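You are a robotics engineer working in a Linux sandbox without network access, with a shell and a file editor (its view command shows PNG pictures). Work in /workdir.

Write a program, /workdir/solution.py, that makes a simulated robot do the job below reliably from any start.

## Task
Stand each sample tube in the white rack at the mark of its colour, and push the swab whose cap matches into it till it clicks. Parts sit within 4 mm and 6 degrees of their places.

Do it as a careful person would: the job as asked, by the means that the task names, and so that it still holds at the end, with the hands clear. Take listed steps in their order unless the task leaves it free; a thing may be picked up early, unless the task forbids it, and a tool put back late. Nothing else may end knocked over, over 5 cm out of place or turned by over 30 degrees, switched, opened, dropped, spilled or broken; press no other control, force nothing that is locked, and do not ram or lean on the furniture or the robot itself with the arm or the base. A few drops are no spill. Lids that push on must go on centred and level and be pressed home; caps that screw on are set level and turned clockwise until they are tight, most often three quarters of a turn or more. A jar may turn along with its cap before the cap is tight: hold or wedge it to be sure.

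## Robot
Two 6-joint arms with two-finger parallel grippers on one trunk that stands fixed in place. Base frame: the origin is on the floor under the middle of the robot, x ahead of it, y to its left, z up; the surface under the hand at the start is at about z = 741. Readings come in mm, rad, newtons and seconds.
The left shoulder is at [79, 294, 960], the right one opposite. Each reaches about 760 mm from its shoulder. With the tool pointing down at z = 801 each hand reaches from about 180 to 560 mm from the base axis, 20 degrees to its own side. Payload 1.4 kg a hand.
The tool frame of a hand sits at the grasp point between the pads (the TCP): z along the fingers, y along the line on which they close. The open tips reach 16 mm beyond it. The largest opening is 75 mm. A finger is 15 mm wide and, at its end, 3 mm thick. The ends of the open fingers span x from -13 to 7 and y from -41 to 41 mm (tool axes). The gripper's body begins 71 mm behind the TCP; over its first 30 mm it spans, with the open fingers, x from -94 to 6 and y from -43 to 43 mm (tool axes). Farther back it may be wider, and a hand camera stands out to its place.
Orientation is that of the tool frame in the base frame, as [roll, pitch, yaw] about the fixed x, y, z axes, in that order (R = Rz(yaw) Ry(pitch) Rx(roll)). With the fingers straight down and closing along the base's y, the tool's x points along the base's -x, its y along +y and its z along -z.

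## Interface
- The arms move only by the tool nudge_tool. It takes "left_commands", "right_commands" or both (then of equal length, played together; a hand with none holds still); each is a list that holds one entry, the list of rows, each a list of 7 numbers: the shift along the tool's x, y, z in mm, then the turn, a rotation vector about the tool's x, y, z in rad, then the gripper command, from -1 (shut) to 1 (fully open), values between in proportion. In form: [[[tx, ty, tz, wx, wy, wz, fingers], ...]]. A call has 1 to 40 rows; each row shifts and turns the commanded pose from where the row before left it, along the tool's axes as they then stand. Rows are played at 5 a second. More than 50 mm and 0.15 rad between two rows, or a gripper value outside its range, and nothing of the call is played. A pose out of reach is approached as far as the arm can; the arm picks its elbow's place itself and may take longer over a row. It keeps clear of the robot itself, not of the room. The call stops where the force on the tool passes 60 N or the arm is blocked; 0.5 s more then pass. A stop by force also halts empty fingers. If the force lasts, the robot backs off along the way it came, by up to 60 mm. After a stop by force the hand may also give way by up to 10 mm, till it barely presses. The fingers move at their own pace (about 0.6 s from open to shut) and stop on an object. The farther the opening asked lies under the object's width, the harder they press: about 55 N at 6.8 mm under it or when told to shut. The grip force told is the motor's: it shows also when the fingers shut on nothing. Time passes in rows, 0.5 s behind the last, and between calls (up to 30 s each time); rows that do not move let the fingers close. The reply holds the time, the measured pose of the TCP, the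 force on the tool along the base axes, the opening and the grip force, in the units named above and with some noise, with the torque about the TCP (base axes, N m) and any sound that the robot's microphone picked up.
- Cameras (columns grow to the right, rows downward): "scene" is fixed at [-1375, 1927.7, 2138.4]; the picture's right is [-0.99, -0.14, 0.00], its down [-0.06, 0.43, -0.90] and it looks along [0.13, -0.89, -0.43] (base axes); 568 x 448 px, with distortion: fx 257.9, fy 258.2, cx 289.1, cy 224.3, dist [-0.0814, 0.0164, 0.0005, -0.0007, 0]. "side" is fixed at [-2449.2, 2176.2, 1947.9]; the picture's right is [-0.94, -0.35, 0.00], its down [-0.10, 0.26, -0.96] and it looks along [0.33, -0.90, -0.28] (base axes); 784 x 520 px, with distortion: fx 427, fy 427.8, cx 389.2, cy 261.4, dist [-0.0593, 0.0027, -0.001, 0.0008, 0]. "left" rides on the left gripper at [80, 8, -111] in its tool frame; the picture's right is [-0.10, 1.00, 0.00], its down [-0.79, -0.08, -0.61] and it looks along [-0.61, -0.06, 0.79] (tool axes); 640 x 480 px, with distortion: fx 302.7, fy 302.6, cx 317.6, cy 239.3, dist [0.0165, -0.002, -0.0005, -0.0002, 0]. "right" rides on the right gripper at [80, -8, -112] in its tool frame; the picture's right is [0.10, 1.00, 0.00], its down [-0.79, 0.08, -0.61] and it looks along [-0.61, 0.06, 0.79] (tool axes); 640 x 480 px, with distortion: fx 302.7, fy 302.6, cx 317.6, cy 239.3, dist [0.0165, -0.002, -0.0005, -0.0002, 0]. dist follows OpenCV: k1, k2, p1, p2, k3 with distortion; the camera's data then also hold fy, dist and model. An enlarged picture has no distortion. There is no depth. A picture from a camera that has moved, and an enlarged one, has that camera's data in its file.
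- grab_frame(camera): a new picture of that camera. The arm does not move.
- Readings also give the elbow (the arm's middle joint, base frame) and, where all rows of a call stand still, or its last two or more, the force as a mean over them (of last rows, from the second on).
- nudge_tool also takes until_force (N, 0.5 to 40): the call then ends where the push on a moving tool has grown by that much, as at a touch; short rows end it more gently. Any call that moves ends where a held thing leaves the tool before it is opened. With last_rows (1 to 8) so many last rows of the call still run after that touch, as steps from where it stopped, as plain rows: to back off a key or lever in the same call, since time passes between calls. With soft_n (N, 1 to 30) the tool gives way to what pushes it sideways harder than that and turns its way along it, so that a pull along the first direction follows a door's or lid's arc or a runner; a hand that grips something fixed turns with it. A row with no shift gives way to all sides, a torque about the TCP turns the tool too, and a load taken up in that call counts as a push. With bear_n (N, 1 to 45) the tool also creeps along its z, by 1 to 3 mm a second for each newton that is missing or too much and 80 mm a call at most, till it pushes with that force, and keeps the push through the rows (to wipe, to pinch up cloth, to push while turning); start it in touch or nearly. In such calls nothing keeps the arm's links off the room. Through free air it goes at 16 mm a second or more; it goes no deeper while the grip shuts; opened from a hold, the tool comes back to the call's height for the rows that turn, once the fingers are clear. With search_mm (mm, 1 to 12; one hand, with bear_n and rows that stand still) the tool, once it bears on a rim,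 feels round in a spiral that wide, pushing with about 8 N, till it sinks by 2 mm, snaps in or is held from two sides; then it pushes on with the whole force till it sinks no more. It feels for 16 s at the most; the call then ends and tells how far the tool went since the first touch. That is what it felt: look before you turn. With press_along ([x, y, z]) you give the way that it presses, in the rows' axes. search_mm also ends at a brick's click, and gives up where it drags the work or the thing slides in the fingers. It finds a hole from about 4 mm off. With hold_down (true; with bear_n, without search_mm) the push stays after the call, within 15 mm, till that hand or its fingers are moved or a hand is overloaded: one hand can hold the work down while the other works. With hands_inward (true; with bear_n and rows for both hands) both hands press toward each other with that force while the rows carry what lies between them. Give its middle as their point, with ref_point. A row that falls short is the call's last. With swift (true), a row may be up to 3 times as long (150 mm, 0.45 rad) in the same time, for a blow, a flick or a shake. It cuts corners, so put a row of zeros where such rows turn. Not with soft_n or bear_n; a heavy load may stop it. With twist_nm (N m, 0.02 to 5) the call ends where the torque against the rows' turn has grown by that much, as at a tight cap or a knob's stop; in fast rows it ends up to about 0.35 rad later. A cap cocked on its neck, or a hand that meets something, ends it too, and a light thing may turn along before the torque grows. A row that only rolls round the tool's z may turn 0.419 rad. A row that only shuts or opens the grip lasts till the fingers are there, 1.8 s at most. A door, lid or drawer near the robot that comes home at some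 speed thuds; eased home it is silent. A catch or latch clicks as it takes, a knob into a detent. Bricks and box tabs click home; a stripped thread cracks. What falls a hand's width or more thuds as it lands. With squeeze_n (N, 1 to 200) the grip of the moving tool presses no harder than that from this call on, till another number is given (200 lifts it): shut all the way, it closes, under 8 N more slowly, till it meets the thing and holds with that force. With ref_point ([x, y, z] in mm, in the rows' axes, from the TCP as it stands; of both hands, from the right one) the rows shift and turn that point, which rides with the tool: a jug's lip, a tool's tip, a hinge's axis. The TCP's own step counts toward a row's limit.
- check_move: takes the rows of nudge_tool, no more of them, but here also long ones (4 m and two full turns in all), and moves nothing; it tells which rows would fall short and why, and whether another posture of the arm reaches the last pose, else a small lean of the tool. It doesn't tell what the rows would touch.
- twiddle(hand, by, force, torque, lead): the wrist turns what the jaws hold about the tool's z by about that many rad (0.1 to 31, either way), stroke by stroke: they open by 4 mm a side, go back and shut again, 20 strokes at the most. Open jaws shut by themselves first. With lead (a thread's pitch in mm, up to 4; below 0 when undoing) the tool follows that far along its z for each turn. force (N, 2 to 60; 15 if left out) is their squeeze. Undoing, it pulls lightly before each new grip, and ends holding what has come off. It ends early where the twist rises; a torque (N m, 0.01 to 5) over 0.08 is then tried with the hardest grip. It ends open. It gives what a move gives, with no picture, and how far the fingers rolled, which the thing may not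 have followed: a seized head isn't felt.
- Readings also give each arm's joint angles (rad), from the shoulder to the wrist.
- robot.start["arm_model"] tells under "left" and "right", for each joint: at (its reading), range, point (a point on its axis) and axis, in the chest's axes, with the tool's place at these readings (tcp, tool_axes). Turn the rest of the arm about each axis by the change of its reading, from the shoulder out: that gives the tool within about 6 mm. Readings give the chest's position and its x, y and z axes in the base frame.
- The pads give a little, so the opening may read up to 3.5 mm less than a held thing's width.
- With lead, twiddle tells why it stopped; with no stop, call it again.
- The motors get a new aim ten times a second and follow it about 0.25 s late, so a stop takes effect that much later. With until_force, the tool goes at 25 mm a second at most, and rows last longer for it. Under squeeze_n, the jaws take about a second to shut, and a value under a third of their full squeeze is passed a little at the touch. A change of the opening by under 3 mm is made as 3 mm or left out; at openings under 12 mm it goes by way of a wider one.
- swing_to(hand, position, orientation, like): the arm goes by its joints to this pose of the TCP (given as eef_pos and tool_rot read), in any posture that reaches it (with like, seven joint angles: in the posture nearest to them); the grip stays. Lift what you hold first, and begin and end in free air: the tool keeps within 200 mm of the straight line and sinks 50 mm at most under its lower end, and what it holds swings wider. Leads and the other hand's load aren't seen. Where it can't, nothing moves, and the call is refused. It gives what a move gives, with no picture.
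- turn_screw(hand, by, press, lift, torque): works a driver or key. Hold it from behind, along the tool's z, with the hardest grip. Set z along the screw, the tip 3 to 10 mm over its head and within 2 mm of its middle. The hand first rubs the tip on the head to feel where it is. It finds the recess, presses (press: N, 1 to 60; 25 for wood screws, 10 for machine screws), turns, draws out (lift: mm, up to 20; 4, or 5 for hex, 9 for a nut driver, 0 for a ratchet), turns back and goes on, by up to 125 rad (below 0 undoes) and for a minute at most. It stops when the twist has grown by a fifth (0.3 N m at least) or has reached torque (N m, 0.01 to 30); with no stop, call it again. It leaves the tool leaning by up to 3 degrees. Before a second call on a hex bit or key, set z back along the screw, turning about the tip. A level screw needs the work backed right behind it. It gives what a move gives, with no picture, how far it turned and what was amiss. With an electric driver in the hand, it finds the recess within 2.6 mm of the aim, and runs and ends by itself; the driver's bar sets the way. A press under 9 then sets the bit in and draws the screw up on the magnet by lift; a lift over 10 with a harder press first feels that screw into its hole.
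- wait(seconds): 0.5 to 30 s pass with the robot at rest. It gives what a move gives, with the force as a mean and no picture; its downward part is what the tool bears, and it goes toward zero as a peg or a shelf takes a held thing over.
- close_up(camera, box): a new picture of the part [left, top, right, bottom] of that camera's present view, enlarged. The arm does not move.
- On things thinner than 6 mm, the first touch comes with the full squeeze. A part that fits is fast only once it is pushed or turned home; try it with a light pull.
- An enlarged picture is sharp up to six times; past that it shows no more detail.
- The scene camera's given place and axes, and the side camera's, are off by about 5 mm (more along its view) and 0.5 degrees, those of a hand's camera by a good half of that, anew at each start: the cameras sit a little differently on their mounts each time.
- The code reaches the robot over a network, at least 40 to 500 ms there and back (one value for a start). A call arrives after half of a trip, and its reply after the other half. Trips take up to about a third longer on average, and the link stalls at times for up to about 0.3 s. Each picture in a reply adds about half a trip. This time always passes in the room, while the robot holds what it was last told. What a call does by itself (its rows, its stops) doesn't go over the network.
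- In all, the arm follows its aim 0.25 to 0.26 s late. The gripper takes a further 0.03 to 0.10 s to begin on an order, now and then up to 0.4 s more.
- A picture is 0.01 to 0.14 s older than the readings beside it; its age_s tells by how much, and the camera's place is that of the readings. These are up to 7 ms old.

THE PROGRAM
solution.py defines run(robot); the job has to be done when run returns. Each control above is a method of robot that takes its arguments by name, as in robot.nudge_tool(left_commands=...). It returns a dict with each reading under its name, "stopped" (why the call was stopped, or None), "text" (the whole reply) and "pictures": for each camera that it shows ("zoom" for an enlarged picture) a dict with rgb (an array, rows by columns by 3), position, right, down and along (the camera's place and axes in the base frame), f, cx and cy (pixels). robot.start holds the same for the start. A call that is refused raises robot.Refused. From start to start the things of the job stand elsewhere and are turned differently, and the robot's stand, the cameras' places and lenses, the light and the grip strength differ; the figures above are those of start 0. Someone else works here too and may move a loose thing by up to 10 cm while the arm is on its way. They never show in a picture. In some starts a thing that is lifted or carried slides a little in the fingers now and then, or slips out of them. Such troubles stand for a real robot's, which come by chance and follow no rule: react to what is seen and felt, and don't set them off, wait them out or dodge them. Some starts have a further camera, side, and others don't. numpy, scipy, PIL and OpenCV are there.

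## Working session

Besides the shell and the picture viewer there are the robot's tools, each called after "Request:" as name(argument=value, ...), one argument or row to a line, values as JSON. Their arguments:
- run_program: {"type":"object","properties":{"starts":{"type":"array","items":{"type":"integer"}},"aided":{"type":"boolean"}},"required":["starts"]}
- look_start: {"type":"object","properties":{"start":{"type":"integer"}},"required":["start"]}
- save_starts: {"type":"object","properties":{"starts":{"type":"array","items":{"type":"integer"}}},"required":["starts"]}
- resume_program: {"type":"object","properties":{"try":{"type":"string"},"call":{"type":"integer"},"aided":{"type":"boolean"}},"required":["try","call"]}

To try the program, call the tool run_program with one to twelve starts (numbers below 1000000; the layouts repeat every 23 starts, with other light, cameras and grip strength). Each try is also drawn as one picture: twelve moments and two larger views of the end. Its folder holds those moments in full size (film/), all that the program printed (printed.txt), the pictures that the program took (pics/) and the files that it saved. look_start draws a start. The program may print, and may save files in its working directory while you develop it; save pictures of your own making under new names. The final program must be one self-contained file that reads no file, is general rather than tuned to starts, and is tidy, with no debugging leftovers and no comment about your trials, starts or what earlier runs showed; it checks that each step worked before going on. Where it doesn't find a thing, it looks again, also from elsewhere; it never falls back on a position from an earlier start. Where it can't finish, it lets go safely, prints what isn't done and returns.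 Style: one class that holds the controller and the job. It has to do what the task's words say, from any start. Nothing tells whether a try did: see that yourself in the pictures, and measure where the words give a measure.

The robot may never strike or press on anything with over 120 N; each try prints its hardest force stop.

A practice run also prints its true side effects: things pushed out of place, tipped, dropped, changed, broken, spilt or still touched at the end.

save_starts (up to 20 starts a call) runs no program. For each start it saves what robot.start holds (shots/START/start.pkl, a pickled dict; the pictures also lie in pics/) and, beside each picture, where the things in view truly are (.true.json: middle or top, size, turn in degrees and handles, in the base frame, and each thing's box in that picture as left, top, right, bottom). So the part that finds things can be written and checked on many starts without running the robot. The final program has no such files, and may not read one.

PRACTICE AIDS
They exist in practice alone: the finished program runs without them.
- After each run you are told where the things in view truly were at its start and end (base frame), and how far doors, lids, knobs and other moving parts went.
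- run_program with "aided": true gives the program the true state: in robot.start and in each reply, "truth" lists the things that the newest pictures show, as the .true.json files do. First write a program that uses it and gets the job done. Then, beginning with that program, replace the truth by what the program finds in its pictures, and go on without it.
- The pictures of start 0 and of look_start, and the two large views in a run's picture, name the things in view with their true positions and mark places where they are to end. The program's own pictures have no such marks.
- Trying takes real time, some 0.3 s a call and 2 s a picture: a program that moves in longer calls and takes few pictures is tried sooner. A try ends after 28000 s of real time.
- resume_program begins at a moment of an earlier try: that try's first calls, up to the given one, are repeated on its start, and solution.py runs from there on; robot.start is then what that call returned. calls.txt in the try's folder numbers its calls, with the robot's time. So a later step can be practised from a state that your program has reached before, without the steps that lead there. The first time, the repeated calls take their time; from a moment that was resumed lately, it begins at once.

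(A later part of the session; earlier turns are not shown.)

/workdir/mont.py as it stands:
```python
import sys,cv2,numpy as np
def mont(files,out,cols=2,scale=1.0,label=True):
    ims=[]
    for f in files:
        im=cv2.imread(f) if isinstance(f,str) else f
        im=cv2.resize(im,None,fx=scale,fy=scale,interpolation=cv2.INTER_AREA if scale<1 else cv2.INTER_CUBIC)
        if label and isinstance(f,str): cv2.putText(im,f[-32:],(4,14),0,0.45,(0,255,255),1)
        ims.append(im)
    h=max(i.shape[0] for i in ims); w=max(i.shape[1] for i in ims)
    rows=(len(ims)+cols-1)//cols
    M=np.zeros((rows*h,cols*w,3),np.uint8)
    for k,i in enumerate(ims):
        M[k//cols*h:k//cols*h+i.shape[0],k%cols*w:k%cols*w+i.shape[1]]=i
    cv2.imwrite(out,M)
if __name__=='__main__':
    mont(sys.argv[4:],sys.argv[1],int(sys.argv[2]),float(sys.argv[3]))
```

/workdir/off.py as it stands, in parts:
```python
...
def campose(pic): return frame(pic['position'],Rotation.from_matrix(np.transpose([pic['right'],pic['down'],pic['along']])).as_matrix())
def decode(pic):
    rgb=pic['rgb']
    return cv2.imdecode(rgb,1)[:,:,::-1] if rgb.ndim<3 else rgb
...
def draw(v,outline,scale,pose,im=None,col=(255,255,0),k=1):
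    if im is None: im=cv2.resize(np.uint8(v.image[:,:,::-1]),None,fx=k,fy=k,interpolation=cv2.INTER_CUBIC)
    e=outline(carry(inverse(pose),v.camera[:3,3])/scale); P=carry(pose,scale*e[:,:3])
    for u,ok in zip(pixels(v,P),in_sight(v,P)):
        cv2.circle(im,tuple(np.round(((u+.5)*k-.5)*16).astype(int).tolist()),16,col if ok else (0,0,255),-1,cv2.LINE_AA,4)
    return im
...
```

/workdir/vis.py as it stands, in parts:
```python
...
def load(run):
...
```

```bash
cd /workdir && cat src/e_job.py devtail.py off.py
```

```text
    # ------------------------------------------------------------ finding the things

    def look_from(self, arm, position, yaw, tilt):
        """A whole view from about this place, drawn back or leant out as far as the arm needs."""
        inward = unit((arm.points[0] - position) * [1, 1, 0])
        for pull, lean in product(range(0, 201, 25), (0, 8)):
            pose = frame(position + pull * inward, attitude(yaw, tilt + lean))
            if self.reaches(arm, [self.raised(arm, pose), pose]):
                break
        self.travel(arm, pose)
        return self.look(arm)

    def view_of(self, arm, point, yaw):
        """A whole view of a point from high up, heading for yaw."""
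        position = np.r_[point[:2], 0] - turn(UP * np.radians(yaw)) @ [95, 0, 0] + UP * (self.table + 215)
        return self.look_from(arm, position, yaw, 24)

    def survey(self):
        """Calibrate both hands on their fingertips and on the rack, and find the tubes and swabs."""
        views, mounted = [], set()
        for arm in self.arms:
            self.park(arm)
        for arm in self.arms:
            own = [self.make_view(arm, self.robot.start['pictures'][arm.name])]
            own[0].angles, own[0].opening = np.array(self.robot.start[f'{arm.name}_joint angles'])[JOINTS], 75.
            for x, y, yaw, tilt in ((320, 150, -15, 26), (270, 130, -15, 15), (360, 130, -10, 38), (320, 40, -25, 26),
                                    (330, 250, -30, 30), (280, -40, -30, 20), (400, 60, -20, 30)):
                own.append(self.look_from(arm, np.array([x, y * arm.side, 975.]), yaw * arm.side, tilt))
                if arm.name not in mounted and self.calibrate_mount(arm, own):
                    mounted.add(arm.name)
                self.find_rack(own[-1:])
                if arm.calibrated and arm.name in mounted:
                    break
            else:
                return False
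            facing, near = np.degrees(self.state[4]), carry(self.rack, [0, 60 * arm.side, 0])
            yaw = (facing + self.radial(arm, near)) / 2
            own.append(self.look_from(arm, near + UP * 60 - turn(UP * np.radians(yaw)) @ [10, 0, 0], yaw, 25))
            own.append(self.look_from(arm, carry(self.rack, [-110, 20 * arm.side, 0]) + UP * 190, facing - 42 * arm.side, 24))
            views += own[1:]
            note('survey', arm.name, [v.on_rack for v in own[1:]], self.state[:5], np.sqrt(self.doubt[0, 0]), (inverse(arm.told_mount) @ arm.mount)[:3, 3])  #D
        for item in self.items.values():
            self.store(item, views)
        return True

    def store(self, item, views):
        """Note where the views show an item in its holder. Tells whether they do."""
        evidence, pose = self.search(item, views)
        note('store', item.name, round(evidence), pose is not None and pose[:3, 3])  #D
        if evidence > 4:
            item.pose, item.holder = frame(pose[:3, 3]), pose[:2, 3]
        return evidence > 4

    def find_again(self, item):
        """Look for an item that isn't where it was, and for the others of its holder, from several sides."""
        side = 1 if item.kind == 'tube' else -1
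        last = carry(self.rack, [-30, 240 * side, 0]) if item.holder is None else np.r_[item.holder, 0]
        near, far = self.arms[::side]
        item.pose, views = None, []
        for arm, offset, swing in ((near, 0, 0), (near, 0, -35), (far, 0, 0), (near, -90, 25), (near, 90, 0)):
            views.append(self.view_of(arm, last + [offset, 0, 0], self.radial(arm, last) + swing * side))
            if len(views) > 1 and self.store(item, views):
                for other in self.items.values():
                    if other.kind == item.kind and other is not item:
                        if (other.done or not self.store(other, views)) and other.holder is not None:
                            other.holder = other.holder + item.holder - last[:2]
                return True
        return False

    def sight(self, view, item, within):
        """Measure an upright item anew in a close view, within so many mm of its last place."""
        covariance = spread([within / 2, within / 2, 2.5], 1)
        found = self.fit_item(view, item, item.pose, covariance)
        if found.share < 0.75:
            level = item.pose[2, 3] - item.middle * self.scale
            for middle, _ in patches(view, item.colour):
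                start = frame(on_level(view, middle, level) + UP * item.middle * self.scale)
                if np.linalg.norm(start[:3, 3] - item.pose[:3, 3]) < within:
                    found = max(found, self.fit_item(view, item, item.pose, covariance, start=start), key=lambda f: f.count)
        note('sight', item.name, found.count, round(found.share, 2), found.pose[:3, 3] - item.pose[:3, 3], found.pose[:3, 3], np.degrees(found.pose[:2, 2]), view=view, item=item, pose=found.pose, free=False)  #D
        if found.count < 12 or found.share < 0.5:
            return False
        item.pose = frame(found.pose[:3, 3])
        return True

    def measure_grip(self, view, free=True):
        """Measure how the held item sits in the fingers. Tells whether it showed there."""
        arm, item, axes = view.arm, view.arm.held, view.tool[:3, :3]

        def attempt(lean, slide, degrees):
            pose = view.tool @ frame(rotation=turn([0, np.radians(lean), 0])) @ arm.grip @ frame(UP * slide)
            return self.fit_item(view, item, pose, spread([3, 1, 3], [1.5, degrees, 1.5], axes), free)

        found = attempt(0, 0, 2)
        if found.share < 0.8:
            tries = [attempt(lean, slide, 1.5) for lean, slide in product((0, -4, 4, -8, 8, -13, 13, -19, 19), (0, -7, 7))]
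            found = max([found] + tries, key=lambda f: f.count)
        H = inverse(view.tool) @ found.pose; note('grip', item.name, found.count, round(found.share, 2), H[:3, 3], 'lean', np.degrees([np.arctan2(-H[0, 2], -H[2, 2]), H[1, 2]]), 'w', self.width(arm), view=view, item=item, pose=found.pose, free=free)  #D
        if found.count < 12 or found.share < 0.45:
            return False
        arm.grip = inverse(view.tool) @ found.pose
        return True

    # ------------------------------------------------------------ the steps

    def holds(self, arm):
        return abs(self.width(arm) - 2 * arm.held.radius * self.scale) < 4.5

    def let_go(self, arm):
        """Open the fingers a little and draw them up off the item."""
        item = arm.held
        item.pose = self.tool(arm) @ arm.grip
        self.set_opening(arm, 2 * item.radius * self.scale + 12)
        arm.held = arm.grip = None
        self.shift(arm, UP * 36, rest=4)

    def pick(self, item):
        """Take an upright item and lift it clear. Gives the arm that holds it, or None."""
        plan = self.plan(item)
        if plan is None:
            return None
        arm = plan.arm
        note('PICK', item.name, arm.name, plan.tilt, round(plan.yaw), round(plan.put))  #D

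        def over(height):
            return self.holding(plan.grip, item.pose[:3, 3] + UP * height, plan.yaw)

        if not self.travel(arm, over(42), PICK_OPENING):
            return None
        planned = item.pose[:3, 3]
        if not self.sight(self.look(arm, True), item, 25):
            item.pose = None
            return None
        item.holder = item.pose[:2, 3] if item.holder is not None else None
        if np.linalg.norm(item.pose[:3, 3] - planned) > 25:
            return None
        self.settle(arm, over(38), within=1.5)
        if not self.shift(arm, over(1)[:3, 3] - self.tool(arm)[:3, 3], 5., until_force=12) or not self.sight(self.look(arm, True), item, 10):
            self.shift(arm, UP * 40)
            return None
        self.settle(arm, over(0))
        note('at grasp', twist_to(self.tool(arm), over(0)) * [1, 1, 1, 57, 57, 57])  #D
        arm.held, arm.grip = item, inverse(self.tool(arm)) @ item.pose
        self.set_opening(arm, 0., squeeze_n=30 if item.kind == 'tube' else 50)
        if not self.holds(arm):
            self.let_go(arm)
            return None
        arm.grip[1, 3], item.pose = 0., None
        self.shift(arm, self.raised(arm, self.tool(arm), arm.grip, item)[:3, 3] - self.tool(arm)[:3, 3], 8.)
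        return arm

    def stand_tube(self, arm):
        """Lower the held tube into its hole until it stands on the bottom."""
        item, scale = arm.held, self.scale
        yaw = self.heading(arm, item, arm.grip, self.seat(item), np.degrees(self.state[4]))[0]

        def over(height):
            return self.holding(arm.grip, self.hole(item.colour) + UP * (height + item.length * self.scale), yaw)

        def foot():
            return carry(arm.grip, -UP * item.length * self.scale)

        def miss():
            return carry(self.tool(arm), foot()) - self.hole(item.colour)

        self.travel(arm, over(20))
        for attempt in range(3):
            for height in (20, 4, 4, 4):
                self.settle(arm, over(height), foot(), 2 if height > 4 else 0.7)
                view = self.look(arm, True)
                if not self.holds(arm) or not self.measure_grip(view):
                    return False
                note('over', height, view.on_rack, miss(), self.state[:4])  #D
                if height == 4 and np.linalg.norm(miss()[:2]) < 1.2:
                    break
            through = self.shift(arm, UP * (-45 - miss()[2]), 3., until_force=10, rest=0)
            note('down', through, miss(), self.reply[f'{arm.name}_ft_force'])  #D
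            view = self.look(arm, True)
            self.measure_grip(view, False)
            note('in', view.on_rack, miss(), miss()[2] / scale)  #D
            if miss()[2] < -25:
                self.let_go(arm)
                item.done = self.sight(self.look(arm, True), item, 6)
                note('stands', (item.pose[:3, 3] - self.hole(item.colour)) / self.scale)  #D
                return True
            self.shift(arm, UP * (20 - miss()[2]))
        return False

    def push_swab(self, arm):
        """Lead the held swab into its tube and push until it clicks."""
        item, scale = arm.held, self.scale
        tube = self.items['tube', item.colour]
        yaw = self.heading(arm, item, arm.grip, self.seat(item), np.degrees(self.state[4]))[0]

        def over(height, length):
            return self.holding(arm.grip, tube.pose[:3, 3] + UP * (height + length * self.scale), yaw)

        def tip(length):
            return carry(arm.grip, -UP * length * self.scale)

        def miss(length):
            return carry(self.tool(arm), tip(length)) - tube.pose[:3, 3]

        self.travel(arm, over(14, SWAB_LENGTH))
        for length, heights in ((SWAB_LENGTH, (14, 6, 6, 6)), (PLUG_END, (4, 4, 4))):
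            for height in heights:
                self.settle(arm, over(height, length), tip(length), 2 if height > 6 else 0.8)
                view = self.look(arm, True)
                if not self.holds(arm) or not self.measure_grip(view, length == SWAB_LENGTH):
                    return False
                self.sight(view, tube, 10)
                note('over', height, view.on_rack, miss(length))  #D
                if height <= 6 and np.linalg.norm(miss(length)[:2]) < 1.3:
                    break
            if length == SWAB_LENGTH:
                through = self.shift(arm, UP * (6 - miss(PLUG_END)[2]), 4., until_force=9)
                note('down', through, miss(PLUG_END), self.reply[f'{arm.name}_ft_force'])  #D
        self.clicked = False
        for _ in range(14):
            self.shift(arm, -UP * 2, rest=1)
            note('push', miss(CAP_HEIGHT), self.reply[f'{arm.name}_ft_force'], self.clicked)  #D
            if self.clicked or self.reply[f'{arm.name}_ft_force'][2] > 40:
                break
        view = self.look(arm, True)
        self.measure_grip(view, False)
        self.sight(view, tube, 6)
        note('pushed', miss(CAP_HEIGHT))  #D
        self.shift(arm, UP * max(0, self.reply[f'{arm.name}_ft_force'][2] / 3.5))
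        self.let_go(arm)
        view = self.look(arm, True)
        item.done = self.sight(view, item, 6)
        self.sight(view, tube, 6)
        note('seated', (item.pose[:3, 3] - tube.pose[:3, 3]) / self.scale)  #D
        return True

    def run(self):
        if not self.survey():
            print('Not done: the rack was not found.')
            return
        for kind, finish in (('tube', self.stand_tube), ('swab', self.push_swab)):
            shoulder = self.arms[kind == 'swab'].points[0]
            items = [item for item in self.items.values() if item.kind == kind]
            for item in sorted(items, key=lambda i: 1e4 if i.pose is None else np.linalg.norm(i.pose[:3, 3] - shoulder)):
                for attempt in range(3):
                    if item.pose is None and not self.find_again(item):
                        break
                    arm = self.pick(item)
                    if arm:
                        if not (self.holds(arm) and self.measure_grip(self.look(arm, True)) and finish(arm)):
                            note('LOST', item.name); self.look(arm); return  #D
                        break
        for arm in self.arms:
            self.park(arm)


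def run(robot):
    Job(robot).run()

# ---- development wrapper
import pickle as _pickle, traceback as _traceback
np.set_printoptions(precision=2, suppress=True, linewidth=200)
_LOG, _NOTES, _OUT, _JOB = [], [], [], []
def note(*words, quiet=False, view=None, item=None, pose=None, free=None):
    if words[0] == 'reply':
        if not words[1] and not words[2]: return
    t = _JOB[0].reply['time_s'] if _JOB else 0
    line = f'[{len(_LOG) - 1} {t:.0f}s] ' + ' '.join(str(w) for w in words)
    _OUT.append(line)
    if view is not None: _NOTES.append(dict(call=len(_LOG) - 1, tag=words[0], kind=item.kind, colour=item.colour, pose=pose, free=free, camera=view.camera, tool=view.tool, scale=_JOB[0].scale, rack=_JOB[0].rack, order=_JOB[0].order, opening=view.opening))
class _Proxy:
    def __init__(s, robot): s.r = robot; s.start = robot.start; s.Refused = robot.Refused; s.rec('start', {}, robot.start)
    def rec(s, name, kw, o):
        d = {k: v for k, v in o.items() if k != 'pictures'}
        d['pictures'] = {c: {a: (cv2.imencode('.png', b[:, :, ::-1])[1] if a == 'rgb' else b) for a, b in p.items()} for c, p in (o.get('pictures') or {}).items() if c not in ('scene', 'side')}
        _LOG.append((name, kw, d))
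    def __getattr__(s, name):
        def call(**kw):
            o = getattr(s.r, name)(**kw); s.rec(name, kw, o); return o
        return call
def run(robot):
    try:
        _JOB.append(Job(_Proxy(robot))); _JOB[0].run()
    except Exception:
        _OUT.append(_traceback.format_exc()); print(_traceback.format_exc()[-400:])
    finally:
        _pickle.dump(_LOG, open('log.pkl', 'wb')); _pickle.dump(_NOTES, open('notes.pkl', 'wb')); open('notes.txt', 'w').write('\n'.join(_OUT) + '\n')
        print('done:', sum(i.done for i in _JOB[0].items.values()), [l for l in _OUT if 'LOST' in l or 'TROUBLE' in l][:6])
import pickle, sys, time
from mont import mont
import glob
exec(compile(''.join(open(f).read() for f in sorted(glob.glob('src/*.py'))),'all.py','exec'))
np.set_printoptions(precision=2, suppress=True, linewidth=170)
def readpose(o,h): return frame(o[h+'_eef_pos'],Rotation.from_euler('xyz',o[h+'_tool_rot']).as_matrix())
def campose(pic): return frame(pic['position'],Rotation.from_matrix(np.transpose([pic['right'],pic['down'],pic['along']])).as_matrix())
def decode(pic):
    rgb=pic['rgb']
    return cv2.imdecode(rgb,1)[:,:,::-1] if rgb.ndim<3 else rgb
def loadv(run):
    L=pickle.load(open(f'runs/{run}/log.pkl','rb')); out=[]; last=None; mount={}
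    for i,(n,kw,o) in enumerate(L):
        if 'left_eef_pos' in o: last=o
        for c,pic in o['pictures'].items():
            if c in('scene','side'): continue
            h=kw.get('camera',c)
            if i==0: mount[h]=inverse(readpose(o,h))@campose(pic); f0=pic['f']
            v=SimpleNamespace(image=np.float32(decode(pic)),focal=np.array([pic['f'],pic.get('fy',pic['f'])]),centre=np.array([pic['cx'],pic['cy']]),dist=np.array(pic.get('dist',np.zeros(5)),float),
               camera=campose(pic),zoom=max(1,pic['f']/f0) if c=='zoom' else 1,opening=last[h+'_gripper_width'],masked=True,hand=h,call=i,o=last)
            v.tool=v.camera@inverse(mount[h]); out.append(v)
    return L,out
def draw(v,outline,scale,pose,im=None,col=(255,255,0),k=1):
    if im is None: im=cv2.resize(np.uint8(v.image[:,:,::-1]),None,fx=k,fy=k,interpolation=cv2.INTER_CUBIC)
    e=outline(carry(inverse(pose),v.camera[:3,3])/scale); P=carry(pose,scale*e[:,:3])
    for u,ok in zip(pixels(v,P),in_sight(v,P)):
        cv2.circle(im,tuple(np.round(((u+.5)*k-.5)*16).astype(int).tolist()),16,col if ok else (0,0,255),-1,cv2.LINE_AA,4)
    return im
def build(*parts):
    exec(''.join(open(f'src/{p}.py').read() for p in parts),globals())
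def replay(run):
    L=pickle.load(open(f'runs/{run}/log.pkl','rb'))
    for n,kw,o in L:
        for c,p in o['pictures'].items(): p['rgb']=decode(p) if c not in('scene','side') else None
    return L
def note(*a,**k): pass
```

```bash
cd /workdir && cut -c1-220 runs/009_start50/notes.txt | head -230
```

```text
[13 23s] survey left [False, True, True] [  1.02 487.36  71.9  783.63   0.12] 0.008342326897011912 [ 2.07 -0.37 -3.22]
[24 43s] survey right [False, True, True] [  1.02 492.87  81.51 785.65   0.13] 0.004628380146840207 [1.86 1.96 2.86]
[24 43s] store red tube 21 [469.7  320.07 842.27]
[24 43s] store yellow tube 32 [348.1  278.68 844.28]
[24 43s] store green tube 36 [512.3  334.68 840.57]
[24 43s] store blue tube 30 [388.48 292.55 843.59]
[24 43s] store purple tube 15 [428.64 306.15 843.19]
[24 43s] store red swab 23 [ 486.14 -177.36  855.19]
[24 43s] store yellow swab 22 [ 606.8  -148.57  855.11]
[24 43s] store green swab 6 [ 523.67 -161.72  857.6 ]
[24 43s] store blue swab 41 [ 443.64 -191.73  856.36]
[24 43s] store purple swab 27 [ 568.82 -159.62  855.93]
[24 43s] PICK yellow tube left 25 -4 -1
[29 55s] sight yellow tube 34 0.94 [-2.44  0.71 -0.19] [345.66 279.39 844.1 ] [-0.36  0.1 ]
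[32 60s] sight yellow tube 33 0.92 [-0.12  0.24 -1.34] [345.54 279.63 842.75] [0.06 0.08]
[33 61s] at grasp [ 0.55 -0.12 -0.35  0.09 -0.22 -0.12]
[36 68s] grip yellow tube 46 0.96 [-7.22  0.23 -8.12] lean [25.15 -0.16] w 16.2
[40 75s] grip yellow tube 46 0.96 [-7.19  0.21 -8.23] lean [25.18 -0.15] w 16.2
[40 75s] over 20 True [ 0.19  2.01 19.78] [  1.02 492.83  82.38 784.91]
[46 82s] grip yellow tube 46 0.96 [-7.15  0.21 -8.27] lean [25.21 -0.13] w 16.2
[46 82s] over 4 True [-0.66 -0.6   3.28] [  1.02 492.66  82.35 785.13]
[47 86s] reply ["stopped in row 17 (left hand): the force on the tool changed by as much as was asked; the commanded pose now lies on the row's line, as far along as the tool got"] stopped in row 17 (left hand): the forc
[47 86s] down False [ -0.72   0.64 -34.11] [-4.9, 3.0, 1.0]
[48 86s] grip yellow tube 19 0.86 [-7.35  0.18 -8.01] lean [25.27 -0.13] w 16.2
[48 86s] in True [ -0.18  -0.66 -33.32] -32.75241590740265
[51 90s] sight yellow tube 30 0.83 [-0.24  0.4   0.67] [485.75 128.01 844.35] [-0.67  0.22]
[51 90s] stands [-1.47 -0.12 57.62]
[51 90s] PICK blue tube left 25 -1 -3
[54 95s] sight blue tube 33 0.92 [-0.25  2.14 -0.73] [388.24 294.68 842.86] [0.09 0.1 ]
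[57 99s] sight blue tube 33 0.92 [-0.38  0.5  -0.36] [387.86 295.18 842.5 ] [-0.1   0.18]
[58 101s] at grasp [ 0.19 -0.51  0.34  0.1  -0.16 -0.51]
[61 108s] grip blue tube 44 0.9 [-6.29  0.48 -8.38] lean [24.91  0.75] w 16.2
[71 123s] grip blue tube 47 0.96 [-6.09  0.42 -8.69] lean [24.8   0.56] w 16.2
[71 123s] over 20 True [-3.88  3.83 13.23] [  1.02 493.08  82.65 785.32]
[77 130s] grip blue tube 48 0.98 [-6.23  0.42 -8.48] lean [24.9   0.53] w 16.2
[77 130s] over 4 True [ 0.39 -0.03  2.29] [  1.02 493.01  82.67 785.3 ]
[78 134s] reply ["stopped in row 16 (left hand): the force on the tool changed by as much as was asked; the commanded pose now lies on the row's line, as far along as the tool got"] stopped in row 16 (left hand): the for
[78 134s] down False [  0.62   2.01 -34.84] [-6.6, 4.1, -0.8]
[79 134s] grip blue tube 21 0.91 [-6.5   0.49 -8.07] lean [25.16  0.73] w 16.2
[79 134s] in True [  0.15  -0.44 -33.88] -33.223863811643184
[82 138s] sight blue tube 33 0.92 [ 0.68  0.58 -0.15] [499.56  37.56 843.35] [-0.06 -0.12]
[82 138s] stands [-0.02  0.33 56.53]
[82 138s] PICK purple tube left 31 1 -7
[85 144s] sight purple tube 34 0.94 [ 1.38  2.36 -1.53] [430.01 308.51 841.66] [0.2  0.11]
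[91 152s] sight purple tube 34 0.94 [ 0.05 -1.82 -0.06] [430.07 306.7  841.61] [0.22 0.22]
[92 154s] at grasp [ 0.5  -0.38 -0.37  0.14 -0.38 -0.03]
[95 161s] grip purple tube 47 0.92 [-6.25  0.13 -7.97] lean [30.47 -0.41] w 16.2
[100 170s] grip purple tube 49 0.98 [-6.35  0.14 -7.77] lean [30.54 -0.3 ] w 16.2
[100 170s] over 20 False [ 1.45 -0.81 20.8 ] [  1.02 493.58  82.78 785.63]
[102 172s] grip purple tube 50 0.98 [-6.17  0.17 -8.04] lean [30.52 -0.27] w 16.2
[102 172s] over 4 True [-0.21 -2.27  3.57] [  1.02 493.03  83.06 785.48]
[105 174s] grip purple tube 50 0.98 [-6.16  0.17 -8.04] lean [30.52 -0.26] w 16.2
[105 174s] over 4 True [-0.3  -0.92  2.35] [  1.02 492.91  83.64 785.49]
[106 176s] reply ["stopped in row 6 (left hand): the force on the tool changed by as much as was asked; the commanded pose now lies on the row's line, as far along as the tool got"] stopped in row 6 (left hand): the forc
[106 176s] down False [ 0.2  -0.88 -3.08] [-3.7, 2.1, 0.8]
[107 176s] grip purple tube 24 0.96 [-6.13  0.16 -8.09] lean [30.45 -0.27] w 16.2
[107 176s] in True [ 0.55 -0.35 -2.67] -2.6159559746112633
[110 180s] grip purple tube 50 0.98 [-6.26  0.19 -7.89] lean [30.59 -0.19] w 16.2
[110 180s] over 20 False [ 0.88  0.1  20.6 ] [  1.02 492.99  83.6  785.43]
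[118 189s] grip purple tube 49 0.96 [-6.26  0.32 -7.98] lean [30.49  0.29] w 15.9
[118 189s] over 4 True [-2.18  3.26 -0.93] [  1.02 493.1   83.49 785.22]
[121 192s] grip purple tube 48 0.94 [-6.26  0.33 -7.96] lean [30.52  0.28] w 15.9
[121 192s] over 4 True [1.1  0.4  6.23] [  1.02 493.02  83.9  784.81]
[122 197s] reply ["stopped in row 18 (left hand): the force on the tool changed by as much as was asked; the commanded pose now lies on the row's line, as far along as the tool got"] stopped in row 18 (left hand): the fo
[122 197s] down False [  0.73   2.09 -34.04] [-1.2, 2.4, -0.4]
[123 197s] grip purple tube 24 0.96 [-6.14  0.38 -8.14] lean [30.48  0.41] w 15.9
[123 197s] in True [ -1.16  -0.01 -34.15] -33.444230150857365
[126 201s] sight purple tube 31 0.86 [ 1.28  0.21 -0.13] [505.    -5.94 842.54] [0.24 0.09]
[126 201s] stands [-0.32  0.72 56.37]
[126 201s] PICK red tube left 25 3 -3
[129 207s] sight red tube 33 0.92 [-1.63  2.72 -0.53] [468.07 322.79 841.75] [-0.22  0.22]
[132 211s] sight red tube 36 1.0 [ 0.2   0.38 -0.88] [468.27 323.17 840.87] [-0.1  -0.01]
[133 213s] at grasp [ 0.81 -0.21  0.13  0.06 -0.15 -0.52]
[136 220s] grip red tube 43 0.91 [-8.12  0.34 -8.88] lean [24.84  0.6 ] w 16.2
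[140 226s] grip red tube 45 0.96 [-8.08  0.4  -8.92] lean [24.81  0.6 ] w 16.2
[140 226s] over 20 True [-0.12  1.19 19.91] [  1.02 493.02  84.21 785.19]
[144 230s] grip red tube 45 0.96 [-8.12  0.39 -8.87] lean [24.84  0.54] w 16.2
[144 230s] over 4 True [-0.62  0.05  4.12] [  1.02 493.02  84.24 785.27]
[145 234s] reply ["stopped in row 17 (left hand): the force on the tool changed by as much as was asked; the commanded pose now lies on the row's line, as far along as the tool got"] stopped in row 17 (left hand): the fo
[145 234s] down False [ -0.4   -0.98 -33.76] [-3.1, 0.6, 3.9]
[146 234s] grip red tube 18 0.86 [-8.81  0.33 -7.84] lean [25.38  0.5 ] w 16.2
[146 234s] in True [  0.02  -0.48 -34.58] -33.92315364910194
[149 239s] sight red tube 30 0.83 [ 0.09  0.78 -0.21] [481.43 175.1  842.21] [0.22 0.05]
[149 239s] stands [ 0.62 -0.1  55.77]
[149 239s] PICK green tube left 25 4 -6
[152 243s] sight green tube 33 0.92 [-3.46  0.38  0.95] [508.84 335.05 841.52] [-0.17  0.13]
[155 247s] sight green tube 34 0.94 [ 0.01  0.05 -0.54] [508.85 335.1  840.99] [-0.29  0.1 ]
[156 249s] at grasp [-0.01 -0.05 -0.4   0.06 -0.19  0.14]
[159 256s] grip green tube 40 0.83 [-7.07  0.21 -8.92] lean [24.55 -0.18] w 15.9
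[163 263s] grip green tube 46 0.98 [-7.01  0.2  -9.  ] lean [24.54 -0.13] w 15.9
[163 263s] over 20 True [ 0.31 -1.66 20.16] [  1.02 493.    84.29 785.27]
[165 265s] grip green tube 46 0.98 [-7.04  0.19 -8.98] lean [24.56 -0.12] w 15.9
[165 265s] over 4 True [-0.47  0.04  3.93] [  1.02 493.06  84.21 785.32]
[166 269s] reply ["stopped in row 16 (left hand): the force on the tool changed by as much as was asked; the commanded pose now lies on the row's line, as far along as the tool got"] stopped in row 16 (left hand): the fo
[166 269s] down False [ -1.05   0.1  -33.43] [-5.7, 2.7, 0.7]
[167 269s] grip green tube 18 0.86 [-7.41  0.17 -8.45] lean [24.91 -0.08] w 15.9
[167 269s] in True [ -0.94   0.32 -34.2 ] -33.54083569343261
[170 273s] sight green tube 31 0.86 [-1.34 -0.91  0.2 ] [492.1   84.55 843.13] [-0.13 -0.01]
[170 273s] stands [-1.11  0.32 56.57]
[170 273s] PICK blue swab right 37 16 17
[175 285s] sight blue swab 30 1.0 [ 1.93  2.41 -0.18] [ 445.57 -189.32  856.18] [-0.31 -0.06]
[179 291s] sight blue swab 20 0.67 [-0.48 -0.92  0.05] [ 445.09 -190.24  856.23] [0.   0.32]
[180 292s] at grasp [-0.2   0.54 -0.57  0.14  0.42  0.23]
[183 300s] grip blue swab 37 0.84 [-6.78  0.19  0.56] lean [37.9  -0.16] w 15.9
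[190 310s] grip blue swab 33 0.72 [-12.32   0.44  11.8 ] lean [41.41 -0.17] w 15.9
[190 310s] sight blue tube 0 0.0 [0. 0. 0.] [499.56  37.56 843.35] [0. 0.]
[190 310s] over 14 False [ 4.71  0.9  10.71]
[193 313s] grip blue swab 37 0.8 [-13.32   0.84  13.63] lean [41.99  0.03] w 15.9
[193 313s] sight blue tube 0 0.0 [0. 0. 0.] [499.56  37.56 843.35] [0. 0.]
[193 313s] over 6 False [0.22 0.83 5.32]
[194 318s] down True [ 1.53  0.35 11.25] [-0.9, -0.7, 2.6]
[197 321s] grip blue swab 12 0.6 [-10.6    0.28   7.48] lean [55.3   0.35] w 15.9
[197 321s] sight blue tube 30 0.83 [0.32 1.45 0.2 ] [499.87  39.01 843.55] [1.5  0.88]
[197 321s] over 4 True [-15.75  -6.33   8.07]
[205 331s] grip blue swab 16 0.94 [-11.31   0.19   4.33] lean [60.06  0.42] w 15.9
[205 331s] sight blue tube 33 0.92 [ 0.57  1.09 -2.61] [500.45  40.1  840.94] [2.29 0.94]
[205 331s] over 4 False [-2.3  -2.78 11.24]
[213 340s] grip blue swab 14 0.64 [-28.63   0.18  25.83] lean [63.53 -0.93] w 16.2
[213 340s] sight blue tube 32 0.91 [-0.2  -0.49 -7.86] [500.25  39.61 833.07] [2.43 0.81]
[213 340s] over 4 False [24.41  5.4  14.75]
[214 342s] push [24.76  5.71 23.59] [-31.1, -20.1, 31.8] False
[215 343s] push [25.01  5.24 22.98] [-32.4, -19.7, 36.2] False
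[216 344s] push [25.22  4.97 22.89] [-31.2, -17.9, 38.2] False
[217 345s] push [25.32  4.97 22.44] [-35.1, -20.9, 38.9] False
[218 346s] push [25.46  4.68 22.06] [-37.0, -20.4, 42.2] False
[219 346s] grip blue swab 16 0.94 [-12.65  -0.2    6.28] lean [67.14 -1.63] w 16.2
[219 346s] sight blue tube 32 0.94 [ 0.23 -0.49 -2.4 ] [500.47  39.12 830.67] [2.53 0.96]
[219 346s] pushed [-0.23 -2.2  20.56]
[223 352s] sight blue swab 0 0.0 [0. 0. 0.] [503.45  38.32 881.55] [6.56 2.05]
[223 352s] sight blue tube 9 0.29 [-1.44 -0.06  0.  ] [499.03  39.06 830.67] [ 0.22 -0.28]
[223 352s] seated [ 2.92 -0.78 49.88]
[223 352s] PICK red swab right 49 16 41
[226 359s] sight red swab 29 0.97 [ 1.42 -1.12  1.14] [ 487.56 -178.48  856.33] [0.35 0.05]
[229 363s] sight red swab 27 0.9 [ 3.37  1.25 -2.14] [ 490.93 -177.24  854.18] [ 1.56 -0.1 ]
[233 368s] at grasp [-0.36  0.37  0.16 -0.14  0.19  0.07]
[236 376s] grip red swab 35 0.88 [-6.24  0.35 -3.91] lean [49.06  0.07] w 15.4
[241 384s] grip red swab 36 0.9 [-6.24  0.25 -3.93] lean [49.33  0.13] w 15.4
[241 384s] sight red tube 0 0.0 [0. 0. 0.] [481.43 175.1  842.21] [0. 0.]
[241 384s] over 14 False [-1.47 -0.39 14.31]
[246 390s] grip red swab 37 0.92 [-6.24  0.25 -3.95] lean [49.49  0.13] w 15.4
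[246 390s] sight red tube 0 0.0 [0. 0. 0.] [481.43 175.1  842.21] [0. 0.]
[246 390s] over 6 False [0.51 0.2  4.76]
[247 395s] down True [ 1.55  0.5  13.46] [0.4, -0.7, 2.1]
[249 396s] grip red swab 19 0.9 [-5.71  0.05 -4.92] lean [51.62 -0.38] w 15.4
[249 396s] sight red tube 35 0.97 [-1.1  -1.8   2.13] [480.33 173.3  844.34] [ 0.26 -0.27]
[249 396s] over 4 False [-1.05  0.67  2.07]
[250 398s] push [-1.45  0.67  9.15] [0.9, 2.2, 2.1] False
[251 399s] push [-1.22  1.3   7.85] [-0.7, 0.0, 2.5] False
[252 400s] push [-1.85  0.05  4.75] [0.3, 0.9, 1.6] False
[253 401s] push [-1.93 -0.04  2.55] [1.5, 0.8, 1.9] False
[254 402s] push [-1.42 -0.32  1.24] [-3.4, -4.2, 1.0] False
[255 403s] push [0.16 1.01 0.74] [-2.0, -1.3, 2.1] False
[256 404s] push [0.88 1.75 0.54] [-2.7, -2.6, 2.3] False
[257 405s] push [2.15 3.37 0.23] [-6.3, -6.5, 3.1] False
[258 406s] push [ 2.24  3.27 -0.38] [-3.7, -3.4, 7.2] False
[259 407s] push [ 2.43  3.76 -0.57] [-0.6, -0.3, 10.2] False
[260 408s] push [ 3.01  4.05 -1.07] [-2.6, -1.5, 11.5] False
[261 409s] push [ 2.8   4.64 -1.47] [-2.2, -3.0, 11.4] False
[262 410s] push [ 4.29  5.18 -1.77] [-2.8, -3.4, 13.0] False
[263 411s] push [ 4.51  5.71 -2.17] [-5.1, -5.4, 13.5] False
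[264 411s] grip red swab 20 0.95 [-5.63  0.12 -5.56] lean [50.71 -0.11] w 15.4
[264 411s] sight red tube 36 1.0 [ 1.46  2.42 -2.11] [481.8  175.72 842.24] [1.35 1.68]
[264 411s] pushed [2.98 3.16 0.28]
[268 417s] sight red swab 20 0.67 [-1.29 -2.05  1.96] [483.33 176.66 870.96] [ 0.28 -0.74]
[268 417s] sight red tube 33 0.92 [-1.61 -1.96  4.  ] [480.18 173.75 846.23] [ 0.29 -0.31]
[268 417s] seated [ 3.08  2.85 24.25]
[268 417s] PICK green swab right 43 17 14
[271 425s] sight green swab 26 0.87 [ 5.26 -6.25 -1.63] [ 528.93 -167.97  855.96] [0.02 0.15]
[276 432s] sight green swab 16 0.53 [ 5.94  0.95 -3.58] [ 534.86 -167.03  852.38] [ 1.3  -0.49]
[280 437s] at grasp [-0.28  0.09  0.93 -0.03 -0.43  0.09]
[283 444s] grip green swab 33 0.72 [-6.77  0.39 -2.59] lean [44.47  0.2 ] w 15.1
[287 451s] grip green swab 33 0.75 [-6.76  1.   -2.18] lean [43.07  0.63] w 15.1
[287 451s] sight green tube 0 0.0 [0. 0. 0.] [492.1   84.55 843.13] [0. 0.]
[287 451s] over 14 False [ 4.1   0.96 13.73]
[290 454s] grip green swab 39 0.85 [-6.96  0.73 -2.3 ] lean [45.17  0.54] w 15.1
[290 454s] sight green tube 0 0.0 [0. 0. 0.] [492.1   84.55 843.13] [0. 0.]
[290 454s] over 6 False [-3.91 -1.68  5.67]
[295 460s] grip green swab 38 0.86 [-7.08  0.79 -2.03] lean [45.25  0.57] w 15.1
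[295 460s] sight green tube 0 0.0 [0. 0. 0.] [492.1   84.55 843.13] [0. 0.]
[295 460s] over 6 False [0.6  0.49 6.48]
[296 465s] down True [ 3.04 -1.11 10.27] [-0.2, -0.6, 2.1]
[298 466s] grip green swab 19 0.9 [-5.68  0.73 -4.73] lean [49.77  1.47] w 15.1
[298 466s] sight green tube 36 1.0 [-3.13 -1.01  0.85] [488.97  83.54 843.98] [-1.06 -0.72]
[298 466s] over 4 False [-2.37 -1.65  3.47]
[303 472s] grip green swab 17 0.81 [-5.33  0.74 -5.39] lean [51.3   1.74] w 15.1
[303 472s] sight green tube 36 1.0 [2.77 1.18 1.04] [491.74  84.72 845.02] [ 0.05 -0.2 ]
[303 472s] over 4 False [-3.76 -1.14  4.06]
[308 477s] grip green swab 21 0.95 [-4.5   0.18 -7.12] lean [52.07  0.56] w 15.1
[308 477s] sight green tube 34 0.94 [ 1.52 -0.33 -0.41] [493.25  84.4  844.6 ] [ 0.56 -0.01]
[308 477s] over 4 False [-3.6  -0.33  4.16]
[309 478s] push [-3.95  0.48 11.53] [-0.9, -1.0, 0.9] False
[310 479s] push [-3.66  0.26  9.72] [-1.0, -1.5, 2.4] False
[311 480s] push [-3.8   0.31  8.01] [-0.2, 0.8, 2.5] False
[312 481s] push [-3.63  0.43  6.99] [-1.7, -0.6, 4.5] False
[313 482s] push [-3.09  0.06  6.78] [-2.2, -1.5, 5.2] False
[314 484s] push [-1.95 -0.22  6.24] [-3.8, -3.1, 6.5] False
[315 484s] push [0.55 0.07 6.49] [-5.1, -3.3, 7.5] False
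[316 486s] push [1.97 1.34 6.15] [-5.3, -4.5, 7.4] False
[317 487s] push [3.49 1.58 5.73] [-3.0, -2.6, 9.5] False
[318 488s] push [4.85 2.31 5.1 ] [-2.2, -0.8, 8.5] False
[319 489s] push [5.29 2.54 4.79] [-4.4, -2.6, 9.3] False
[320 490s] push [6.27 2.67 4.48] [-3.0, -1.8, 10.1] False
[321 491s] push [7.95 3.93 4.36] [-2.7, -1.8, 10.3] False
[322 492s] push [8.96 4.48 3.74] [-5.4, -4.1, 12.4] False
[323 492s] grip green swab 19 0.95 [-5.54  0.55 -7.67] lean [56.36  1.91] w 15.1
[323 492s] sight green tube 36 1.0 [ 2.09  0.62 -3.38] [495.34  85.02 841.22] [2.59 1.33]
[323 492s] pushed [5.23 3.22 8.28]
[327 498s] sight green swab 12 0.4 [-4.71 -4.66 -1.6 ] [497.28  84.24 874.19] [1.81 0.37]
[327 498s] sight green tube 31 0.97 [-2.99 -2.13  4.07] [492.35  82.88 845.29] [ 0.05 -0.4 ]
[327 498s] seated [ 9.45  5.9  29.91]
[327 498s] PICK purple swab right 31 15 12
[330 504s] sight purple swab 29 0.97 [-0.06  2.05 -0.82] [ 568.76 -157.57  855.11] [ 0.03 -0.33]
[335 511s] sight purple swab 29 0.97 [ 0.68  1.3  -0.44] [ 569.45 -156.27  854.67] [0.21 0.39]
[337 513s] at grasp [ 0.63  0.55  0.64  0.23 -0.58 -0.34]
[340 521s] grip purple swab 34 0.64 [ 1.77 -0.15 -0.71] lean [12.52 -0.95] w 16.2
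Traceback (most recent call last):
  File "solution.py", line 977, in run
    _JOB.append(Job(_Proxy(robot))); _JOB[0].run()
                                     ~~~~~~~~~~~^^
  File "solution.py", line 944, in run
    if not (self.holds(arm) and self.measure_grip(self.look(arm, True)) and finish(arm)):
                                                                            ~~~~~~^^^^^
  File "solution.py", line 888, in push_swab
    yaw = self.heading(arm, item, arm.grip, self.seat(item), np.degrees(self.state[4]))[0]
          ~~~~~~~~~~~~~~~~~~~~~~~~~~~~~~~~~~~~~~~~~~~~~~~~~~~~~~~~~~~~~~~~~~~~~~~~~~~~~^^^
TypeError: 'NoneType' object is not subscriptable
```

```bash
cd /workdir && cat mont.py && ls -la runs/009_start*/ && cat > show.py <<'EOF'
import sys
exec(open('off.py').read())
def getview(L,call):
    n,kw,o=L[call]
    c,pic=list(o['pictures'].items())[0]
    h=kw.get('camera',c)
    f0=L[0][2]['pictures'][h]['f']
    return SimpleNamespace(image=np.float32(decode(pic)),focal=np.array([pic['f'],pic.get('fy',pic['f'])]),centre=np.array([pic['cx'],pic['cy']]),dist=np.array(pic.get('dist',np.zeros(5)),float),zoom=pic['f']/f0,masked=True,hand=h,camera=campose(pic))
def show(run,calls,crop=None,k=1,cols=3,out='tmp/s.png',plain=False,gain=1):
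    L=pickle.load(open(f'runs/{run}/log.pkl','rb')); N=pickle.load(open(f'runs/{run}/notes.pkl','rb'))
    ims=[]
    for call in calls:
        v=getview(L,call); im=cv2.resize(np.uint8(np.clip(v.image[:,:,::-1]*gain,0,255)),None,fx=k,fy=k,interpolation=cv2.INTER_CUBIC if k>=1 else cv2.INTER_AREA)
        for n in N:
            if n['call']==call and not plain:
                v.camera,v.tool,v.opening=n['camera'],n['tool'],n['opening']
                ol=partial(tube_outline if n['kind']=='tube' else swab_outline,colour=n['colour'],free=n['free'])
                im=draw(v,ol,n['scale'],n['pose'],im,k=k,col=(255,255,0) if n['tag']=='grip' else (0,255,255))
        if crop: im=im[int(crop[1]*k):int(crop[3]*k),int(crop[0]*k):int(crop[2]*k)].copy()
        cv2.putText(im,str(call),(4,16),0,.55,(255,255,255),2); ims.append(im)
    while len(ims)%cols: ims.append(0*ims[0])
    h=max(i.shape[0] for i in ims); w=max(i.shape[1] for i in ims)
    ims=[cv2.copyMakeBorder(i,0,h-i.shape[0],0,w-i.shape[1],0) for i in ims]
    cv2.imwrite(out,np.vstack([np.hstack(ims[i:i+cols]) for i in range(0,len(ims),cols)]))
if __name__=='__main__':
    kw=eval('dict(%s)'%(sys.argv[3] if len(sys.argv)>3 else ''))
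    show(sys.argv[1],eval(sys.argv[2]),**kw)
EOF
python show.py 009_start50 "[183,190,193,197,241,249,287,298,340]" "crop=(120,0,560,480),cols=3,k=0.9"
```

```text
import sys,cv2,numpy as np
def mont(files,out,cols=2,scale=1.0,label=True):
    ims=[]
    for f in files:
        im=cv2.imread(f) if isinstance(f,str) else f
        im=cv2.resize(im,None,fx=scale,fy=scale,interpolation=cv2.INTER_AREA if scale<1 else cv2.INTER_CUBIC)
        if label and isinstance(f,str): cv2.putText(im,f[-32:],(4,14),0,0.45,(0,255,255),1)
        ims.append(im)
    h=max(i.shape[0] for i in ims); w=max(i.shape[1] for i in ims)
    rows=(len(ims)+cols-1)//cols
    M=np.zeros((rows*h,cols*w,3),np.uint8)
    for k,i in enumerate(ims):
        M[k//cols*h:k//cols*h+i.shape[0],k%cols*w:k%cols*w+i.shape[1]]=i
    cv2.imwrite(out,M)
if __name__=='__main__':
    mont(sys.argv[4:],sys.argv[1],int(sys.argv[2]),float(sys.argv[3]))
runs/009_start46/:
total 17824
drwxr-xr-x  2 agent agent     4096 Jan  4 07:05 .
drwxr-xr-x 25 agent agent     4096 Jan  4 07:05 ..
-rw-r--r--  1 agent agent     3341 Jan  1  1970 calls.txt
-rw-r--r--  1 agent agent  1222768 Jan  1  1970 film.png
-rw-r--r--  1 agent agent 16915439 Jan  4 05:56 log.pkl
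-rw-r--r--  1 agent agent    27134 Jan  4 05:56 notes.pkl
-rw-r--r--  1 agent agent     8483 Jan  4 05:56 notes.txt
-rw-r--r--  1 agent agent      412 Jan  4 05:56 printed.txt
-rw-r--r--  1 agent agent    51635 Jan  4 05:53 solution.py

runs/009_start47/:
total 24140
drwxr-xr-x  2 agent agent     4096 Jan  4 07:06 .
drwxr-xr-x 25 agent agent     4096 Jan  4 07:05 ..
-rw-r--r--  1 agent agent     4818 Jan  1  1970 calls.txt
-rw-r--r--  1 agent agent  1242951 Jan  1  1970 film.png
-rw-r--r--  1 agent agent 23347182 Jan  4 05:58 log.pkl
-rw-r--r--  1 agent agent    39227 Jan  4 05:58 notes.pkl
-rw-r--r--  1 agent agent    11658 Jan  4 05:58 notes.txt
-rw-r--r--  1 agent agent      412 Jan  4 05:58 printed.txt
-rw-r--r--  1 agent agent    51635 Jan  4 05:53 solution.py

runs/009_start50/:
total 36148
drwxr-xr-x  2 agent agent     4096 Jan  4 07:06 .
drwxr-xr-x 25 agent agent     4096 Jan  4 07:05 ..
-rw-r--r--  1 agent agent     7506 Jan  1  1970 calls.txt
-rw-r--r--  1 agent agent  1141848 Jan  1  1970 film.png
-rw-r--r--  1 agent agent 35714250 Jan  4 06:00 log.pkl
-rw-r--r--  1 agent agent    58605 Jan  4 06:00 notes.pkl
-rw-r--r--  1 agent agent    17086 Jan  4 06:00 notes.txt
-rw-r--r--  1 agent agent      412 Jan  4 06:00 printed.txt
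-rw-r--r--  1 agent agent    51635 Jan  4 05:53 solution.py
```

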